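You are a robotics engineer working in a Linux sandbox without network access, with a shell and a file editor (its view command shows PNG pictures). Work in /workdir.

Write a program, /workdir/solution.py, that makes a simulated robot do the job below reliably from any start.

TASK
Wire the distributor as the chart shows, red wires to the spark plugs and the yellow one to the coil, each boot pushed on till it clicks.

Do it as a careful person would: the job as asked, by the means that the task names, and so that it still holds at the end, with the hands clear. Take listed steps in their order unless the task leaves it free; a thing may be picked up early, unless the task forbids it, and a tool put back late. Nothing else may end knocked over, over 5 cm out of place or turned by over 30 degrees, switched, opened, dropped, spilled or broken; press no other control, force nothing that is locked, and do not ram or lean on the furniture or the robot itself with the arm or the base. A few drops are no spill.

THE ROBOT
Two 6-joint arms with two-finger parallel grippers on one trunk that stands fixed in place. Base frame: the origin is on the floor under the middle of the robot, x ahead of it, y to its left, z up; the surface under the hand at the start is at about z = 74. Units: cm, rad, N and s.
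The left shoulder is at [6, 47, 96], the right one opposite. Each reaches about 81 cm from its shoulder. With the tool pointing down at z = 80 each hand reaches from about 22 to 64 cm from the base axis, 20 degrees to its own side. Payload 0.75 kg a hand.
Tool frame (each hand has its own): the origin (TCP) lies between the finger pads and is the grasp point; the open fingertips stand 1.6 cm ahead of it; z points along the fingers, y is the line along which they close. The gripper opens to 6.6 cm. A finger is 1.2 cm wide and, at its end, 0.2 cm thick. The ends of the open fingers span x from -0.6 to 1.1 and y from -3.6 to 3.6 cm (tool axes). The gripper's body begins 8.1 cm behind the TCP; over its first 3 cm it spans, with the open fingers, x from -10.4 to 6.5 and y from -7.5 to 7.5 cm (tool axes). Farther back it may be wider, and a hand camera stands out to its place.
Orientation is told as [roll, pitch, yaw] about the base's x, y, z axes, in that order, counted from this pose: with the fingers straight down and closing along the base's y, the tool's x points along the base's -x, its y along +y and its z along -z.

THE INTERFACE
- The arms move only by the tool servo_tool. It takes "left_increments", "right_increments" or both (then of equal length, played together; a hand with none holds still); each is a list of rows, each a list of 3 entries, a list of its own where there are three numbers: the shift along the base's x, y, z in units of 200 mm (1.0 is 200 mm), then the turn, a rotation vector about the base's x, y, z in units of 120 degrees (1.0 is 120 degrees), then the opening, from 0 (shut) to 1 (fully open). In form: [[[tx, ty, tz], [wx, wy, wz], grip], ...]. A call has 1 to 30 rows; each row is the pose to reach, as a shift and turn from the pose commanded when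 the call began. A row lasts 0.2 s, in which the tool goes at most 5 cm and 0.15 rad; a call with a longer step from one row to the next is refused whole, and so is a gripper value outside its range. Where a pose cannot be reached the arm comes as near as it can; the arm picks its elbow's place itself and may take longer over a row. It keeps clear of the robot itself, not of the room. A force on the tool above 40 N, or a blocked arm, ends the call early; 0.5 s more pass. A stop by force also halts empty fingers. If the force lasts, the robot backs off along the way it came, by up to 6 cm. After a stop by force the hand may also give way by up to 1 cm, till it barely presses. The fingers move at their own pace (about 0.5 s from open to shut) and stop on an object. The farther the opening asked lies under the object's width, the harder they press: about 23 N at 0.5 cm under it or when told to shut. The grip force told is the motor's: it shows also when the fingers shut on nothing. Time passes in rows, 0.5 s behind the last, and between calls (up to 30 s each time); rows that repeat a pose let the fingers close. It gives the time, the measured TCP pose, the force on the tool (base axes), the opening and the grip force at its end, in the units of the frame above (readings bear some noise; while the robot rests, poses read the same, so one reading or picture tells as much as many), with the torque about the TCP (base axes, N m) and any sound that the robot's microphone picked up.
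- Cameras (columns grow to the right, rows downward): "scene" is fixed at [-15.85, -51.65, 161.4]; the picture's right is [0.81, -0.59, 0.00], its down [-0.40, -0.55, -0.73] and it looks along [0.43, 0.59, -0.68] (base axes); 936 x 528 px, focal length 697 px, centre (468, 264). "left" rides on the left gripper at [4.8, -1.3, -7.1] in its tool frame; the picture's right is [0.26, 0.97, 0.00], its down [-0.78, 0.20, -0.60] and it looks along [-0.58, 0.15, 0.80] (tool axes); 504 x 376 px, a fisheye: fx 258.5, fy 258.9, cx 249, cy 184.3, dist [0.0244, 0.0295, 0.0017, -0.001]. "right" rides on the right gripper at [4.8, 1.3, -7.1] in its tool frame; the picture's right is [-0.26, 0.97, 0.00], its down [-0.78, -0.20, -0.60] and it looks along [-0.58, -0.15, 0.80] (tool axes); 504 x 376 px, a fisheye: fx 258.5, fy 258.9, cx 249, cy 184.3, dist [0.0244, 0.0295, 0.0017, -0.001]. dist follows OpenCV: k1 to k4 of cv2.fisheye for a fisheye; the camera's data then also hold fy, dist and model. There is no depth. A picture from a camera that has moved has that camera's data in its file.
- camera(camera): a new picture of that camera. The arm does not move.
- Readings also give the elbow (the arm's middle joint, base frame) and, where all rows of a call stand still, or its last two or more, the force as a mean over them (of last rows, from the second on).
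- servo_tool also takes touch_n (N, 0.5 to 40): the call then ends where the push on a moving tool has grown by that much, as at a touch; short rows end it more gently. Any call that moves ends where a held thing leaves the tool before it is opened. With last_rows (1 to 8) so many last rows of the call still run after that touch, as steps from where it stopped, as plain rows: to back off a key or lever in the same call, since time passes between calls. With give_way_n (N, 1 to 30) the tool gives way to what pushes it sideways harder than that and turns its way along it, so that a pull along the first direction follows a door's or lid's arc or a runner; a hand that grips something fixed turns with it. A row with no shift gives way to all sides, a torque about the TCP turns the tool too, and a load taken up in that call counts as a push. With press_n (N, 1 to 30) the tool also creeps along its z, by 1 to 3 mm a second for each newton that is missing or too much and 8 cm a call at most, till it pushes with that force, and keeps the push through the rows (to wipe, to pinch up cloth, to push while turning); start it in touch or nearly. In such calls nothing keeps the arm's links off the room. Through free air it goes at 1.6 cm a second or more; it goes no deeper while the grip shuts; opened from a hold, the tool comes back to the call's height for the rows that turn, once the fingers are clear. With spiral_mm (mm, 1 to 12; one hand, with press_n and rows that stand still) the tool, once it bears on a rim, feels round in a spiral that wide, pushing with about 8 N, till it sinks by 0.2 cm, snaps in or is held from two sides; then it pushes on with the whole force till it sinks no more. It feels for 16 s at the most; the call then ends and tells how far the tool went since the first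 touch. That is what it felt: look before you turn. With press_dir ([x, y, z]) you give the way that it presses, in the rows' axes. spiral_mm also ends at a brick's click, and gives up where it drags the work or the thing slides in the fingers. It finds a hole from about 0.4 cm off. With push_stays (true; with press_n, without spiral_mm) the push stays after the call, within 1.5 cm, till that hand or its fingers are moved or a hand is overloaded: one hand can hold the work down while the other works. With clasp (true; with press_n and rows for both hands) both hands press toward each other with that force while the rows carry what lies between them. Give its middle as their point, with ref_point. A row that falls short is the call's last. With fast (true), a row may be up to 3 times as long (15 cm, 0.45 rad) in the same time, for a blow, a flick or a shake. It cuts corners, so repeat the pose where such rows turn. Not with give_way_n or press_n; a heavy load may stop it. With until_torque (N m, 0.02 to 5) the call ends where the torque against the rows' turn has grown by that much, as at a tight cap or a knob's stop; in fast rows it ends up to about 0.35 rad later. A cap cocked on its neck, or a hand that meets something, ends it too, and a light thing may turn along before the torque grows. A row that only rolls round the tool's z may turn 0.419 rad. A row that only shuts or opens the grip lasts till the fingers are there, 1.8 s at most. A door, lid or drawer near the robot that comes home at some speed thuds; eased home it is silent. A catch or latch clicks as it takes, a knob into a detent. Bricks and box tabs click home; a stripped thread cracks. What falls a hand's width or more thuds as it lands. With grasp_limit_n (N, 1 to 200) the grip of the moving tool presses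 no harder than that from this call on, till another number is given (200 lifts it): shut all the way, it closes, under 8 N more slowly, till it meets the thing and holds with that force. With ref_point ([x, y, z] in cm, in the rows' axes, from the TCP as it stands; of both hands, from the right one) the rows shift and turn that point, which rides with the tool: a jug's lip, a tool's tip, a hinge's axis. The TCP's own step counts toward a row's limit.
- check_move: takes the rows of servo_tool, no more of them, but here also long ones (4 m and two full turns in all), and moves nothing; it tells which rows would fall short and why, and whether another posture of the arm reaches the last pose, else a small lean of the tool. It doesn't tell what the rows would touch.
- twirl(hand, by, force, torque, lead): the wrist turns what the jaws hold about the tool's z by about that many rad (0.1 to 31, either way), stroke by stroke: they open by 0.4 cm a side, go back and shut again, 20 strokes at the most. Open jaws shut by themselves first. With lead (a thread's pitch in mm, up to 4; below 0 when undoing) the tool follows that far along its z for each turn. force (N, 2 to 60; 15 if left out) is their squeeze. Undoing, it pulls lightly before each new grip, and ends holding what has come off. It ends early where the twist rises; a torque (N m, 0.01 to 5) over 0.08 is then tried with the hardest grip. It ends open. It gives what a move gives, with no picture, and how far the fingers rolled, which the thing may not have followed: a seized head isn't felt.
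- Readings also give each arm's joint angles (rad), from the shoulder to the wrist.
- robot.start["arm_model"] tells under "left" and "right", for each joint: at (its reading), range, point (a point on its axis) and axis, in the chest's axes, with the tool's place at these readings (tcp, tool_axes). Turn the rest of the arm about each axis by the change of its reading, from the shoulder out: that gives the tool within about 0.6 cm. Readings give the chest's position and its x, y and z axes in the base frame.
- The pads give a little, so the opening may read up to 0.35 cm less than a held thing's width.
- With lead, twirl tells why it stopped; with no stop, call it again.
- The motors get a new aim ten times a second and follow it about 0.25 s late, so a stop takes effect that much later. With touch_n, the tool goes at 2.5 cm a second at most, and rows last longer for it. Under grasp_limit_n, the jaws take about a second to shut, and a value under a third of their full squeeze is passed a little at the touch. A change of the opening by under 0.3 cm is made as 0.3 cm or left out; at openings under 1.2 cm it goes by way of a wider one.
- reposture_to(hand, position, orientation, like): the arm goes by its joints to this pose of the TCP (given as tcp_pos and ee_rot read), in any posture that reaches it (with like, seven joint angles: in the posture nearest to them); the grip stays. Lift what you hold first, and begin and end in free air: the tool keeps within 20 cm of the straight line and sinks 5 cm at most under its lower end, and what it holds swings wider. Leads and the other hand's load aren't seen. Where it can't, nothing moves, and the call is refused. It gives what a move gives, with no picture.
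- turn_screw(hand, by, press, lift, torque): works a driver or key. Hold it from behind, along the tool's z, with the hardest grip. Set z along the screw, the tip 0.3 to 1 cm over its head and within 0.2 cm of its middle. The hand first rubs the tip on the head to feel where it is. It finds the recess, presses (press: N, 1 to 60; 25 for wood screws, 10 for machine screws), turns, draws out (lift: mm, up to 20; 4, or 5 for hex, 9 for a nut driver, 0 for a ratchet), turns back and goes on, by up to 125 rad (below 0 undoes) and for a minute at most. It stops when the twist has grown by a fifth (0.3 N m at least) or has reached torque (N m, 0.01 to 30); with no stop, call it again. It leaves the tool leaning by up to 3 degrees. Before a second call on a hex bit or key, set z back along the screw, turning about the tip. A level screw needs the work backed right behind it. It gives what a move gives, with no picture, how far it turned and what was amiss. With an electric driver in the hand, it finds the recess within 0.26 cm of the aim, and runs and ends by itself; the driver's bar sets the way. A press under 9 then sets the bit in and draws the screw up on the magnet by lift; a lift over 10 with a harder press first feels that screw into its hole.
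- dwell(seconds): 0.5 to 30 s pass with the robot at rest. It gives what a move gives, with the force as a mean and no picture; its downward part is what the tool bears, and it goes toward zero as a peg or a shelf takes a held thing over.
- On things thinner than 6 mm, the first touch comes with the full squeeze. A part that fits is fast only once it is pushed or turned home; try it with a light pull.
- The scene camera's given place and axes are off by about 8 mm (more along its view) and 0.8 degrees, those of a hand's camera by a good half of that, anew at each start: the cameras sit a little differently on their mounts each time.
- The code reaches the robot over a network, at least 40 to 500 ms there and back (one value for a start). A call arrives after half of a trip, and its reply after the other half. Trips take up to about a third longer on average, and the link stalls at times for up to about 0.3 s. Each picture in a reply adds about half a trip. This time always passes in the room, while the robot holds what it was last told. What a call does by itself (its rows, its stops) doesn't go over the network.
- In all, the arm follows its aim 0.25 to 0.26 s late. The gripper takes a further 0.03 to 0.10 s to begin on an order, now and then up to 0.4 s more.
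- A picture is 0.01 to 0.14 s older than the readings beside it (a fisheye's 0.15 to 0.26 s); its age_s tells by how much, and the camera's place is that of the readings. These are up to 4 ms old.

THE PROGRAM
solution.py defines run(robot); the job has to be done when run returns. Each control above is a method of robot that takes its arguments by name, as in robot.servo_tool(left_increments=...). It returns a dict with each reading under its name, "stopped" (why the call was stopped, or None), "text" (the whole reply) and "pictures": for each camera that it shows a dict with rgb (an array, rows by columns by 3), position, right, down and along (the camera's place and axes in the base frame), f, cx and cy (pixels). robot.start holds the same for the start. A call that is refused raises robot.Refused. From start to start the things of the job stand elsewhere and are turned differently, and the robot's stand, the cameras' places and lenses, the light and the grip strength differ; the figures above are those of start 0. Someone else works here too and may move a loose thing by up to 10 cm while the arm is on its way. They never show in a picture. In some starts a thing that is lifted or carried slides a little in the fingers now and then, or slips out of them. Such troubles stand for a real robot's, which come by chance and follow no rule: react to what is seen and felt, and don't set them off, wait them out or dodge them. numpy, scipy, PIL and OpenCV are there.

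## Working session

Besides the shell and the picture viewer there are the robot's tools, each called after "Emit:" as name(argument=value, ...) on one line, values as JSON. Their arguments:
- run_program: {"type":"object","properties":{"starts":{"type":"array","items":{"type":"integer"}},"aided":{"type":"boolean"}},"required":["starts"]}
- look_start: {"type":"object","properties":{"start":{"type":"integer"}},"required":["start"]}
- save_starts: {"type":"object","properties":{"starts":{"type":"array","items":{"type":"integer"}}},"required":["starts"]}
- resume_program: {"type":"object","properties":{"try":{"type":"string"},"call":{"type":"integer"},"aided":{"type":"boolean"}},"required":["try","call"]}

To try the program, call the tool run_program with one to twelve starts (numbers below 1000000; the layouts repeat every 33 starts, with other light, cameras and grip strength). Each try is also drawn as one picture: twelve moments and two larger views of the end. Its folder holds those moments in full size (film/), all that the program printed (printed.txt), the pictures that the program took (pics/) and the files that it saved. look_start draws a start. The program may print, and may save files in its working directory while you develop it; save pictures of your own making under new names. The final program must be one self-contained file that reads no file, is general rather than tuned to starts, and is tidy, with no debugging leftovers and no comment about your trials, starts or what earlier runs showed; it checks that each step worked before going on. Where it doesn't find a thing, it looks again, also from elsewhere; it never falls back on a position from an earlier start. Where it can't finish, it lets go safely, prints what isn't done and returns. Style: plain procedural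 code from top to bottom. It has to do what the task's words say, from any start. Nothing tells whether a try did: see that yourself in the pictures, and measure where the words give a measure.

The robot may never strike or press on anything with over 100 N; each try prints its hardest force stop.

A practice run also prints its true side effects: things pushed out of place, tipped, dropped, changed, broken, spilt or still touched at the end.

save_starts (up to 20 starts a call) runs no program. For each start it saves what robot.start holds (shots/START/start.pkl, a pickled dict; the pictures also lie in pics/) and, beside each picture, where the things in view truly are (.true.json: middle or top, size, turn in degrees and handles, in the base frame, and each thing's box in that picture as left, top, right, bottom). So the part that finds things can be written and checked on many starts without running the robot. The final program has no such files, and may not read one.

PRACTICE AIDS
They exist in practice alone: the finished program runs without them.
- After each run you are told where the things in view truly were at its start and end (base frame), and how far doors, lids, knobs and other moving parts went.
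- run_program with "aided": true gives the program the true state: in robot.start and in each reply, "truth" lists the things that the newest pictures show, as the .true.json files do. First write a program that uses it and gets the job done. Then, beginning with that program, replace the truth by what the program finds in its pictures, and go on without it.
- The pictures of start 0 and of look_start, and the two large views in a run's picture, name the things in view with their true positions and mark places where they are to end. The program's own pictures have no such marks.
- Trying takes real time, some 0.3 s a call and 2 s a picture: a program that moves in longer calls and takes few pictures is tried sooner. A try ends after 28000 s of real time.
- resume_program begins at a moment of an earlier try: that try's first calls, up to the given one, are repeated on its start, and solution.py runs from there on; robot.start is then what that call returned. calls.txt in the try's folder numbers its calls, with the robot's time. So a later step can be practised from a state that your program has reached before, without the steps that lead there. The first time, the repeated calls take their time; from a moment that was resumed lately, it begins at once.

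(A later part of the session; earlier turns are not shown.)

```bash
cd /workdir; ls; wc -l src/*.py; cat build.py; cat src/p1.py
```

```text
build.py
dev
mk.sh
mont.py
n.sh
nt.sh
pics
resume.json
rs.sh
runs
shots
show.py
solution.py
src
src_v1
src_v2
src_v3
st.sh
start0
tmp_f.png
v
  234 src/p1.py
  340 src/p2.py
  208 src/p3.py
  145 src/p4.py
  125 src/p5.py
  254 src/p6.py
  169 src/p7.py
 1475 total
import sys,glob,re
# build.py dev [extra files] | final
mode=sys.argv[1]
src=''.join(open(f).read() for f in sorted(glob.glob('/workdir/src/p[0-9].py')))
if mode=='final':
    src=''.join(l for l in src.splitlines(True) if not l.rstrip().endswith('# dev'))
else:
    src+='\n'+open('/workdir/dev/hooks.py').read()+''.join(open(f).read() for f in sys.argv[2:])
open('/workdir/solution.py','w').write(src); compile(src,'solution.py','exec')
"""Wires the distributor: four red plug wires and the yellow coil wire.

A wire is picked off the table by one boot, which is pushed onto its tower.
The other boot then hangs in the air; it is taken there and pushed onto its
spark plug or the coil.  The outline of the engine in the hand cameras
calibrates the arms and guides each boot onto its post.

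Units are cm and rad.  A pose is a 4 x 4 matrix.  A boot's frame has its origin
in the mouth, z toward the cable and x to the side to which the cable falls.
The engine's frame has its origin on the table under the distributor, x toward
the plugs and y toward plug 1.
"""
from itertools import product

import cv2
import numpy as np
from scipy.spatial.transform import Rotation

cv2.setNumThreads(1)

# The wiring chart: colour, tower, where that wire goes, and on which side to look for a wire first.
WIRES = [("red", "tower 3", "plug 3", "left"), ("red", "tower 4", "plug 4", "right"),
         ("yellow", "centre tower", "coil", "right"), ("red", "tower 2", "plug 2", "left"),
         ("red", "tower 1", "plug 1", "left")]

# ------------------------------------------------------------------ geometry

UP = np.array([0.0, 0.0, 1.0])


def length(v):
    return np.linalg.norm(v, axis=-1)


def unit(v):
    return v / (length(v)[..., None] + 1e-12)


def wrap(angle):
    return (angle + np.pi) % (2 * np.pi) - np.pi


def heading_of(v):
    return np.arctan2(v[..., 1], v[..., 0])


def level(angle):
    return np.stack([np.cos(angle), np.sin(angle), 0 * angle], -1)


def about(axis, angle):
    """Rotation matrices about the x, y or z axis (0, 1, 2)."""
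    j, k = (axis + 1) % 3, (axis + 2) % 3
    R = np.zeros(np.shape(angle) + (3, 3))
    R[..., axis, axis] = 1
    R[..., j, j] = R[..., k, k] = np.cos(angle)
    R[..., k, j] = np.sin(angle)
    R[..., j, k] = -np.sin(angle)
    return R


def pose(R, p):
    T = np.zeros(np.broadcast_shapes(np.shape(R)[:-2], np.shape(p)[:-1]) + (4, 4))
    T[..., :3, :3], T[..., :3, 3], T[..., 3, 3] = R, p, 1
    return T


def shift(v):
    return pose(np.eye(3), v)


def invert(T):
    return np.linalg.inv(T)


def place(T, points):
    return points @ np.swapaxes(T[..., :3, :3], -1, -2) + T[..., None, :3, 3]


def nudge(v):
    """The pose for a rotation vector followed by a shift (six numbers)."""
    v = np.array(v, float)
    return pose(Rotation.from_rotvec(v[..., :3]).as_matrix(), v[..., 3:])


def nudge_of(T):
    return np.concatenate([Rotation.from_matrix(T[..., :3, :3]).as_rotvec(), T[..., :3, 3]], -1)


def boot_pose(middle, axis, bow=(0.36, 0.48, 0.8)):
    axis = unit(axis)
    side = unit(np.cross(axis, bow))
    return pose(np.stack([np.cross(side, axis), side, axis], -1), middle - BOOT_LENGTH / 2 * axis)


def middle_of(boot):
    return boot[..., :3, 3] + BOOT_LENGTH / 2 * boot[..., :3, 2]


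def tool_axes(heading, pitch):
    """Fingers swung from straight down toward the heading, the camera below them."""
    return about(2, np.asarray(heading)) @ about(1, np.pi - np.asarray(pitch))


# ---------------------------------------------------------------------- arms

HANDS = ("left", "right")
SIDE = {"left": 1, "right": -1}
JOINTS = [0, 1, 3, 4, 5, 6]
SENSE = {"left": np.array([-1, 1, 1, -1, 1, -1]), "right": np.ones(6)}
UPPER_ARM, FOREARM, HAND, ARM_BEND = 30.585, 30.0, 19.98, 0.1961
JOINT_LOW = np.array([-2.0, -1.6, 0.42, -2.9, 0.2, -2.95])
JOINT_HIGH = np.array([2.0, 1.16, 2.95, 2.9, 2.12, 2.95])
STIFFNESS = 100 * np.array([200, 200, 300, 150, 150, 150])  # N cm/rad
FRICTION = 1e-3 * np.array([2.1, 5.7, 5.8, 0.9, 3.0, 2.2])
SAG = 1e-3 * np.array([0, 0.48, 0.19, 0.78, 0.38, 0])  # for each cm of lever
LOAD_FRICTION = 1e-3 * np.array([0, 0.27, 0.02, 0.28, 0.03, 0])


def forward(arm, joints):
    a = np.moveaxis(joints, -1, 0)
    upper = about(2, a[0]) @ about(1, a[1] + ARM_BEND)
    fore = about(2, a[0]) @ about(1, a[1] + a[2])
    R = fore @ about(2, a[3]) @ about(1, a[4]) @ about(2, a[5])
    return pose(R, arm["shoulder"] + UPPER_ARM * upper[..., 2] + FOREARM * fore[..., 2] + HAND * R[..., 2])


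def inverse(arm, T):
    """Joint angles with the elbow up and the wrist bent forward."""
    wrist = T[..., :3, 3] - HAND * T[..., :3, 2] - arm["shoulder"]
    out, far, azimuth = length(wrist[..., :2]), length(wrist), heading_of(wrist)
    cosine = (UPPER_ARM ** 2 + far ** 2 - FOREARM ** 2) / (2 * UPPER_ARM * far)
    upper = np.arctan2(out, wrist[..., 2]) - np.arccos(np.clip(cosine, -1, 1))
    fore = np.arctan2(out - UPPER_ARM * np.sin(upper), wrist[..., 2] - UPPER_ARM * np.cos(upper))
    W = about(1, -fore) @ about(2, -azimuth) @ T[..., :3, :3]
    return np.stack([azimuth, upper - ARM_BEND, fore - upper + ARM_BEND, heading_of(W[..., 2]),
                     np.arccos(np.clip(W[..., 2, 2], -1, 1)), np.arctan2(W[..., 2, 1], -W[..., 2, 0])], -1)


def joint_room(joints):
    return np.minimum(joints - JOINT_LOW, JOINT_HIGH - joints).min(-1)


def levers(arm, joints, depth):
    """How fast a point on the tool's axis rises as each joint turns."""
    heights = (forward(arm, joints + 1e-4 * np.eye(7, 6)) @ [0, 0, depth, 1])[:, 2]
    return (heights[:6] - heights[6]) / 1e-4


def slack(arm, joints):
    """Where weight and friction leave each joint against its command, going forward and going back."""
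    lever = levers(arm, joints, -HAND / 2)
    return -SAG * lever + np.outer([-1, 1], FRICTION + LOAD_FRICTION * np.abs(lever))


# -------------------------------------------------------------------- shapes

TABLE = 74.0
FINGER = np.array([(-7.0, 2.8, 3.4), (-4.0, 2.05, 2.1), (-1.0, 1.3, 1.0), (1.6, 0.6, 0.25)])  # z, half width, thickness
BOOT_LENGTH = 4.2
BOOT_PROFILE = [(0.0, 0.8), (0.12, 0.9), (2.8, 0.88), (3.5, 0.56), (BOOT_LENGTH, 0.47)]
POSTS = {
    "tower 1": (-2.6, 2.6, 10.8), "tower 2": (-2.6, -2.6, 10.8),
    "tower 3": (2.6, 2.6, 10.8), "tower 4": (2.6, -2.6, 10.8),
    "centre tower": (0.0, 0.0, 12.0), "coil": (-0.5, -12.5, 11.75),
    "plug 1": (11.18, 12.0, 9.4), "plug 2": (11.18, 4.0, 9.4),
    "plug 3": (11.18, -4.0, 9.4), "plug 4": (11.18, -12.0, 9.4),
}
# log brightness, log red/green and log blue/green of each material; then their spreads
LOOKS = {
    "none": (0, 0, 0, 9, 9, 9),
    "table": (0, 0, 0, 0.5, 0.1, 0.1),
    "wood": (-0.1, 0.27, -0.4, 0.5, 0.1, 0.17),
    "metal": (0, 0.02, -0.03, 0.6, 0.1, 0.12),
    "black": (-1.4, 0, 0, 0.45, 0.18, 0.18),
    "blue": (-0.3, -0.5, 0.5, 0.5, 0.22, 0.2),
    "white": (0.45, 0.02, -0.06, 0.35, 0.1, 0.12),
    "maroon": (-0.5, 0.65, -0.1, 0.5, 0.25, 0.13),
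    "brass": (0, 0.22, -0.8, 0.6, 0.17, 0.4),
    "steel": (-0.1, 0, 0, 0.6, 0.13, 0.15),
    "rubber": (-0.3, 0.7, -0.7, 0.8, 0.7, 0.7),
}
MATERIALS = list(LOOKS)
LOOK = np.array(list(LOOKS.values()), np.float32)


def shape_of(cones, boxes=()):
    """Cones are (start, end, radius, radius, material), boxes (low, high, material)."""
    start, end, r0, r1 = (np.array([c[k] for c in cones], float) for k in range(4))
    low, high = (np.array([b[k] for b in boxes], float).reshape(-1, 3) for k in range(2))
    return {"start": start, "axis": unit(end - start), "long": length(end - start), "r0": r0, "r1": r1,
            "low": low, "high": high,
            "material": np.array([MATERIALS.index(part[-1]) for part in [*cones, *boxes]])}


def column(x, y, profile, material):
    return [((x, y, z0), (x, y, z1), r0, r1, material) for (z0, r0), (z1, r1) in zip(profile, profile[1:])]


def peg(x, y, z0, z1, radius, material):
    return column(x, y, [(z0, radius), (z1, radius)], material)


def engine_shape():
    boxes = [((-6.15, -17.87, 0), (21.34, 17.87, 1.95), "wood"),
             ((8.37, -16.6, 1.95), (20.83, 16.6, 7.83), "metal"),
             ((14.64, -16.25, 7.83), (20.55, 16.25, 8.42), "black"),
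             ((15.95, -14.72, 8.42), (19.37, 14.72, 11.9), "blue"),
             ((14.95, -14.72, 8.72), (20.37, 14.72, 10.9), "blue"),
             ((15.95, -15.72, 8.72), (19.37, 15.72, 10.9), "blue"),
             ((-4.28, -0.1, 10.04), (-2.65, 1.53, 10.06), "white")]
    cones = [((0, 5.85, 5.1), (0, 7.0, 5.1), 1.71, 1.71, "brass")]
    for x, y in ((15.95, -14.72), (19.37, 14.72)):
        cones += [((x, -14.72, 10.9), (x, 14.72, 10.9), 1, 1, "blue"),
                  ((15.95, y, 10.9), (19.37, y, 10.9), 1, 1, "blue")]
        cones += peg(x, y, 8.72, 10.9, 1, "blue") + peg(x, -y, 8.72, 10.9, 1, "blue")
    cones += peg(17.7, 8.03, 11.9, 12.63, 1.57, "black")
    cones += column(0, 0, [(1.95, 2), (5, 2), (5.01, 3.3), (7, 4.8)], "steel")
    cones += column(0, 0, [(7, 4.95), (7.8, 4.98), (10.04, 4.62)], "maroon")
    cones += peg(-0.5, -12.5, 1.95, 9.93, 2.66, "black") + peg(-0.5, -12.5, 2.93, 4.8, 2.76, "steel")
    cones += peg(-0.5, -12.5, 9.93, 10.35, 2.46, "maroon")
    for name, (x, y, z) in POSTS.items():
        plug = name.startswith("plug")
        cones += peg(x, y, 7.83, z, 0.81, "steel") if plug else peg(x, y, 10.04, z, 0.87, "maroon")
        cones += column(x, y, [(z, 0.52), (z + 1.05, 0.52), (z + 1.48, 0.27)], "white" if plug else "maroon")
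        cones += peg(x, y, z + 1.48, z + 2, 0.27, "brass")
        if plug:
            boxes.append(((9.23, y + 1.55, 7.83), (11.36, y + 3.69, 7.85), "white"))
            cones.append(((8.34, y, 4.62), (8.37, y, 4.62), 1.46, 1.46, "black"))
    return shape_of(cones, boxes)


ENGINE = engine_shape()
BOOT = shape_of(column(0, 0, BOOT_PROFILE, "rubber"))
```

```bash
cd /workdir; cat src/p2.py
```

```text
def cast(shape, eye, rays):
    """Distance and material of what each ray meets first."""
    w = eye - shape["start"]
    wz, dz, dw = (w * shape["axis"]).sum(1), rays @ shape["axis"].T, rays @ w.T
    slope = (shape["r1"] - shape["r0"]) / shape["long"]
    radius, w2 = shape["r0"] + slope * wz, (w * w).sum(1)
    a, b, c = 1 - dz * dz * (1 + slope * slope), dw - dz * (wz + slope * radius), w2 - wz * wz - radius * radius
    with np.errstate(all="ignore"):
        t = (-b - np.sqrt(b * b - a * c)) / a
        z = wz + t * dz
        hits = np.where((z >= 0) & (z <= shape["long"]) & (t > 0), t, np.inf)
        for z, r in ((0, shape["r0"]), (shape["long"], shape["r1"])):
            t = (z - wz) / dz
            hits = np.where((t > 0) & (t < hits) & (w2 + 2 * t * dw + t * t - z * z < r * r), t, hits)
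        t0, t1 = (shape["low"] - eye) / rays[:, None], (shape["high"] - eye) / rays[:, None]
        enter, leave = np.minimum(t0, t1).max(2), np.maximum(t0, t1).min(2)
        hits = np.c_[hits, np.where((enter < leave) & (enter > 0), enter, np.inf)]
        far, material = hits.min(1), shape["material"][hits.argmin(1)]
        t = -eye[2] / rays[:, 2]
        ground = eye + rays * t[:, None]
    table = (shape is ENGINE) & (t > 0) & (np.abs(ground[:, 0] - 9) < 18) & (np.abs(ground[:, 1]) < 30)
    return np.where(np.isinf(far) & table, t, far), np.where(np.isinf(far), table, material)


def outline(shape, eye, spacing):
    """Points and tangents on all edges and contours, an angle of `spacing` apart."""
    points, tangents = [], []

    def spread(size, where):
        n = int(np.clip(round(size / length(where - eye) / spacing), 1, 60))
        return (np.arange(n)[:, None] + 0.5) / n

    def line(p, q):
        t = spread(length(q - p), (p + q) / 2)
        points.append(p + t * (q - p))
        tangents.append(unit(q - p) + 0 * t)

    for start, axis, long, r0, r1 in zip(*(shape[k] for k in ("start", "axis", "long", "r0", "r1"))):
        along = (eye - start) @ axis
        out = eye - start - along * axis
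        e1 = unit(out)
        e2 = np.cross(axis, e1)
        c = np.clip((r0 + (r1 - r0) / long * along) / length(out), -1, 1)
        for sign in (-1, 1):
            normal = c * e1 + sign * np.sqrt(1 - c * c) * e2
            line(start + r0 * normal, start + long * axis + r1 * normal)
        for z, r in ((0, r0), (long, r1)):
            t = 2 * np.pi * spread(2 * np.pi * r, start)
            points.append(start + z * axis + r * (np.cos(t) * e1 + np.sin(t) * e2))
            tangents.append(np.cos(t) * e2 - np.sin(t) * e1)
    for low, high in zip(shape["low"], shape["high"]):
        for k, along in enumerate(np.eye(3)):
            for corner in ((0, 0, 0), (0, 0, 1), (0, 1, 0), (0, 1, 1)):
                p = np.where(np.roll(corner, k), high, low)
                line(p, p + along * (high - low))
    return np.vstack(points), np.vstack(tangents)


# ------------------------------------------------------------------ pictures

COLOUR_BLEED = 0.2  # pixels by which a boot seems wider than it is


def project(view, X):
    """Pixels of points in the camera's frame."""
    r = length(X[..., :2]) + 1e-9
    if view.get("model") == "fisheye":
        angle = np.arctan2(r, X[..., 2])
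        scale = angle * np.polyval([*view["dist"][::-1], 1], np.minimum(angle, 1.5) ** 2) / r
    else:
        scale = 1 / np.maximum(X[..., 2], 1e-3)
    return X[..., :2] * scale[..., None] * [view["f"], view.get("fy", view["f"])] + [view["cx"], view["cy"]]


def sight(view, pixels):
    """Unit rays through pixels, in the camera's frame."""
    xy = (pixels - np.array([view["cx"], view["cy"]])) / [view["f"], view.get("fy", view["f"])]
    r = length(xy)
    angle = np.arctan(r)
    if view.get("model") == "fisheye":
        angles = np.linspace(0, 1.4, 600)
        angle = np.interp(r, angles * np.polyval([*view["dist"][::-1], 1], angles ** 2), angles)
    return np.concatenate([unit(xy) * np.sin(angle)[..., None], np.cos(angle)[..., None]], -1)


def inside(view, pixels, margin=0):
    """Whether pixels lie in the picture and not behind the fingers."""
    within = ((pixels >= margin) & (pixels <= np.array(view["rgb"].shape[1::-1]) - 1 - margin)).all(-1)
    return within & (sample(view["fingers"], pixels) == 0)


def sample(image, pixels):
    flat = pixels.reshape(-1, pixels.shape[-2], 2).astype(np.float32)
    values = cv2.remap(image, flat, None, cv2.INTER_LINEAR, borderMode=cv2.BORDER_REPLICATE)
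    return values.reshape(pixels.shape[:-1] + image.shape[2:])


def develop(picture):
    """Adds a white-balanced copy and the images that tell the materials apart."""
    view = dict(picture)
    smooth = cv2.GaussianBlur(view["rgb"].astype(np.float32), (0, 0), 0.6)
    some = smooth[::3, ::3].reshape(-1, 3)
    grey = some[(some.max(1) < 1.3 * some.min(1)) & (some.min(1) > 60) & (some.max(1) < 245)]
    if len(grey) < 50:
        grey = np.full((1, 3), 140, np.float32)
    red, green, blue = cv2.split(smooth / np.median(grey / grey.mean(1, keepdims=True), 0) + 8)
    look = np.log(cv2.merge([(red + green + blue) / 3 / float(np.median(grey) + 8), red / green, blue / green]))
    view.update(smooth=smooth, look=look, fingers=np.zeros(red.shape, np.uint8))
    view["red"] = np.log(red / np.maximum(green, blue)) + np.minimum(look[..., 2] + 0.25, 0)
    washed_out = np.clip(smooth[..., 1] / 30 - 4.6, 1.7, 3.2)
    view["yellow"] = np.minimum(washed_out * (-look[..., 2] - 1.5 * np.abs(look[..., 1] - 0.03)), 1.3)
    view["reported"] = pose(Rotation.from_matrix(np.transpose([view[k] for k in ("right", "down", "along")]))
                            .as_matrix(), view["position"])
    return view


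def visible_edges(shape, view, T):
    """The points where materials meet, for a shape at pose T in the camera's frame."""
    eye = invert(T)[:3, 3]
    points, tangents = outline(shape, eye, (4 if shape is ENGINE else 1.5) / view["f"])
    X = place(T, points)
    pixels = project(view, X)
    along = project(view, place(T, points + 0.01 * tangents)) - pixels
    normals = unit(along[:, ::-1] * [1, -1])
    keep = np.flatnonzero((unit(X)[:, 2] > 0.3) & inside(view, pixels, 4)
                          & (length(along) * length(X) > 0.002 * view["f"]))

    def beside(step):
        return cast(shape, eye, sight(view, pixels[keep] + step * normals[keep]) @ T[:3, :3])

    (far_a, a), (far_b, b) = beside(-0.15), beside(0.15)
    seen = (a != b) & (np.minimum(far_a, far_b) > length(X[keep]) - 0.3)
    keep, a, b = keep[seen], a[seen], b[seen]
    wide = (beside(-1.6)[1] == a) & (beside(1.6)[1] == b)
    keep, a, b = keep[wide], a[wide], b[wide]
    flip = np.where(a < b, -1, 1)[:, None]
    return points[keep], normals[keep] * flip, np.maximum(a, b), np.minimum(a, b)


def match_edges(view, edges, T, reach, colour):
    """The real edge along each normal, within `reach` pixels, and how sure it is."""
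    points, normals, a, b = edges
    pixels = project(view, place(T, points))
    steps = np.arange(-reach - 2.5, reach + 2.6, 0.5)
    lines = pixels[:, None] + steps[:, None] * normals[:, None]
    if colour:
        hue = sample(view[colour], lines)
        inner, outer = hue[:, 2:-8], hue[:, 8:-2]
        fit = np.clip((inner - 0.4) / 0.3, 0, 1) * np.clip((inner - outer - 0.08) / 0.3, 0, 1)
    else:
        look = sample(view["look"], lines)
        inner, outer = look[:, 2:-8], look[:, 8:-2]

        def like(values, material):
            return np.exp(-0.12 * (((values - LOOK[material, None, :3]) / LOOK[material, None, 3:]) ** 2).sum(-1))

        right, swapped = like(inner, a) * like(outer, b), like(inner, b) * like(outer, a)
        fit = right * right / (right + swapped + 1e-9) * np.clip(length((outer - inner) * [2, 3, 3]), 0, 1)
    values = sample(view["smooth"], lines)
    slope = length(values[:, 6:-4] - values[:, 4:-6])
    fit *= np.clip(slope / 10, 0, 1)
    fit[:, 1:-1] *= (slope[:, 1:-1] >= slope[:, :-2]) & (slope[:, 1:-1] > slope[:, 2:])
    steps = steps[5:-5]
    i, j = np.arange(len(points)), 1 + (fit * np.exp(-0.5 * (steps / reach) ** 2))[:, 1:-1].argmax(1)
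    before, peak, after = slope[i, j - 1], slope[i, j], slope[i, j + 1]
    offset = steps[j] + 0.5 * np.clip(0.5 * (before - after) / np.minimum(before - 2 * peak + after, -1e-6), -0.5, 0.5)
    offset -= COLOUR_BLEED if colour else 0
    return pixels + offset[:, None] * normals, np.where(fit[i, j] > 0.12, fit[i, j], 0)


def edge_slopes(view, points, normals, T):
    """Pixels of the points, and how each moves along its normal when the shape is nudged."""
    pixels = project(view, place(T, points))
    moved = project(view, place(T, points[None] + 1e-3 * np.eye(3)[:, None]))
    gradient = ((moved - pixels) * normals).sum(-1).T / 1e-3
    return pixels, np.c_[np.cross(points, gradient), gradient]


def align(shape, views, poses, prior, reaches, colour=None, start=np.zeros(6)):
    """Fits a shape to the edges in some views, given its pose in each camera's frame.

    Returns the nudge to it, that nudge's covariance, and for each view how many
    of its edge points were met and how many were looked for.
    """
    weight, change = np.linalg.inv(prior), np.array(start, float)
    edges, traced = None, None
    for reach in reaches:
        if traced is None or length((change - traced) * [10, 10, 10, 1, 1, 1]) > 0.25:
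            edges, traced = [visible_edges(shape, v, T @ nudge(change)) for v, T in zip(views, poses)], change
        seen = [k for k, e in enumerate(edges) if len(e[0]) > 5]
        found = {k: match_edges(views[k], edges[k], poses[k] @ nudge(change), reach, colour) for k in seen}
        met = np.zeros(len(views), int)
        for scale in reach * np.array([0.6, 0.6, 0.3, 0.3, 0.3]):
            H, pull = weight.copy(), -weight @ change
            for k, (goals, sure) in found.items():
                points, normals = edges[k][:2]
                pixels, J = edge_slopes(views[k], place(nudge(change), points), normals, poses[k])
                miss = ((goals - pixels) * normals).sum(1)
                w = sure / (1 + (miss / scale) ** 2) ** 2 / (3 * max(scale, 0.5) ** 2)
                H, pull = H + (J.T * w) @ J, pull + (J.T * w) @ miss
                met[k] = np.sum((sure > 0) & (np.abs(miss) < 1))
            change = nudge_of(nudge(np.linalg.solve(H, pull)) @ nudge(change))
    return change, np.linalg.inv(H), met, np.array([len(e[0]) for e in edges])


# --------------------------------------------------------------- calibration

# The unknowns: the engine's x, y, z and turn; for each arm its fixed and its wandering
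# joint errors and the seat of its camera; the seat of the scene camera.
AT = {"engine": slice(0, 4), "scene": slice(40, 46),
      "left": slice(4, 10), "left drift": slice(10, 16), "left camera": slice(16, 22),
      "right": slice(22, 28), "right drift": slice(28, 34), "right camera": slice(34, 40)}
DRIFT = np.array([0.0015, 0.003, 0.003, 0.004, 0.004, 0.004])
ARM_DOUBT = np.r_[0.02, 0.02, 0.02, 0.035, 0.035, 0.035, DRIFT, 0.009, 0.009, 0.009, 0.35, 0.35, 0.55]
DOUBT = np.r_[2, 2, 0.1, 0.04, ARM_DOUBT, ARM_DOUBT, 0.016, 0.016, 0.016, 0.7, 0.7, 1.2]
SHOWY = [MATERIALS.index(name) for name in ("metal", "wood", "black", "blue", "maroon")]


def engine_pose(values):
    return pose(about(2, values[..., 3]), values[..., :3])


def post_pose(job, post):
    return engine_pose(job["values"]) @ shift(POSTS[post])


def joint_error(values, hand):
    return values[..., AT[hand]] + values[..., AT[hand + " drift"]]


def camera_mount(job, hand, values):
    return job[hand]["mount"] @ nudge(values[..., AT[hand + " camera"]])


def camera_pose(job, view, values):
    name = view["camera"]
    if name == "scene":
        return view["reported"] @ nudge(values[..., AT[name]])
    return forward(job[name], view["joints"] + joint_error(values, name)) @ camera_mount(job, name, values)


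def colour_agreement(view, usual, poses, blur):
    """How well the engine's colours suit the picture at poses near the usual one."""
    eye = invert(usual)[:3, 3]
    rays = unit(np.random.default_rng(0).uniform([-9, -21, 0], [24, 21, 13], (2500, 3)) - eye)
    far, material = cast(ENGINE, eye, rays)
    material[np.isin(material, [MATERIALS.index(name) for name in ("table", "white", "steel")])] = SHOWY[0]
    chosen = np.concatenate([np.flatnonzero(material == m)[:n] for m, n in zip(SHOWY, (60, 60, 20, 90, 60))])
    points = (eye + rays[chosen] * far[chosen, None]).astype(np.float32)
    like = {m: np.exp(-0.5 * (((view["look"] - LOOK[m, :3]) / LOOK[m, 3:]) ** 2).sum(-1)) for m in SHOWY}
    total = sum(like.values()) + 1e-3
    score = 0
    for m in set(material[chosen]):
        pixels = project(view, place(poses, points[material[chosen] == m]))
        values = sample(cv2.GaussianBlur(like[m] / total, (0, 0), blur), pixels)
        score = score + np.where(inside(view, pixels), values, 0.1).sum(-1)
    return score / max(len(chosen), 1) + np.zeros(len(poses))


def grid(*axes):
    return np.stack(np.meshgrid(*axes, indexing="ij"), -1).reshape(-1, len(axes))


def search_engine(job, view):
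    """Finds the engine anywhere in front of the robot by its colours."""
    best, world = np.array([38, 6, TABLE, 0]), invert(camera_pose(job, view, job["values"]))
    for reach, step, blur in (((18, 24, 0.3), (2, 2, 0.15), 4), ((2.4, 2.4, 0.12), (0.6, 0.6, 0.03), 1.5)):
        x, y, turn = (np.arange(-r, r + 1e-6, s) for r, s in zip(reach, step))
        trials = best + grid(x, y, [0], turn)
        best = trials[colour_agreement(view, world @ engine_pose(best), world @ engine_pose(trials), blur).argmax()]
    job["values"][AT["engine"]] = best


def calibrate(job, view):
    """Tracks the engine in a view and corrects the unknowns by it (a Kalman step)."""
    trials = job["values"] + np.vstack([0 * DOUBT, 1e-4 * np.eye(len(DOUBT))])
    poses = invert(camera_pose(job, view, trials)) @ engine_pose(trials)
    T, J = poses[0], nudge_of(invert(poses[0]) @ poses[1:]).T / 1e-4
    jitter = nudge_of(invert(T) @ nudge(1e-4 * np.eye(6)) @ T).T / 1e-4 * [0.001, 0.001, 0.001, 0.03, 0.03, 0.03]
    prior = J @ job["doubt"] @ J.T + jitter @ jitter.T
    points, normals = visible_edges(ENGINE, view, T)[:2]
    if len(points) < 150:
        return False
    slopes = edge_slopes(view, points, normals, T)[1]
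    blur = np.percentile(np.sqrt(((slopes @ prior) * slopes).sum(1)), 80)
    start = np.zeros(6)
    if blur > 5:
        spin = np.linspace(-2.6, 2.6, 15) * blur / view["f"]
        turned = nudge(grid(spin, spin, [0], [0], [0], [0])) @ T
        start = nudge_of(invert(T) @ turned[colour_agreement(view, T, turned, 2).argmax()])
    reaches = [r for r in (10, 8, 5) if r < 3 * blur + 2] + [3, 2]
    change, left, met, sought = align(ENGINE, [view], [T], prior, reaches, start=start)
    weight = np.linalg.inv(prior)
    note("track", view["camera"], "blur %.1f" % blur, met, sought, "chi2 %.1f" % (change @ weight @ change))  # dev
    if met[0] < max(70, (0.4 if blur > 5 else 0.2) * sought[0]) or change @ weight @ change > 100:
        return False
    gain = job["doubt"] @ J.T @ weight
    job["values"] = job["values"] + gain @ change
    job["doubt"] = job["doubt"] - gain @ (prior - left) @ gain.T
    return True


def let_drift(job, hand, travel):
    """The wandering part of the joint errors is forgotten as the joints travel."""
    keep = np.ones(len(DOUBT))
    keep[AT[hand + " drift"]] = np.exp(-travel / 0.6 - 0.02)
    job["values"] = job["values"] * keep
    job["doubt"] = job["doubt"] * np.outer(keep, keep) + np.diag((1 - keep ** 2) * DOUBT ** 2)


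def view_of(job, camera, picture):
    view = develop(picture)
    view["camera"] = camera
    if camera in HANDS:
        arm = job[camera]
        view["joints"] = inverse(arm, view["reported"] @ invert(arm["mount"]))
        let_drift(job, camera, length(view["joints"] - arm["seen at"]))
        arm["seen at"] = view["joints"]
        to_camera = invert(camera_mount(job, camera, job["values"]))
        for side in (-1, 1):
            corners = [(0.2 + x * half, side * (arm["width"] / 2 + y * thick), z)
                       for z, half, thick in FINGER for x in (-1, 1) for y in (0, 1)]
            pixels = project(view, place(to_camera, np.array(corners)))
            cv2.fillConvexPoly(view["fingers"], cv2.convexHull(pixels.astype(np.int32)), 1)
    return view


def new_job(robot):
    start = robot.start
    job = {"robot": robot, "values": 0 * DOUBT, "doubt": np.diag(DOUBT ** 2), "seated": {}, "pops": 0}
    for hand in HANDS:
        arm = {"shoulder": np.add(start["chest position"], start["arm_model"][hand]["point"][1]),
               "joints": SENSE[hand] * np.array(start[hand + "_joint angles"])[JOINTS],
               "grip": 1.0, "width": start[hand + "_width"]}
        arm["seen at"], arm["aim"] = arm["joints"], arm["joints"] - slack(arm, arm["joints"]).mean(0)
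        arm["mount"] = invert(forward(arm, arm["joints"])) @ develop(start["pictures"][hand])["reported"]
        job[hand] = arm
    return job
```

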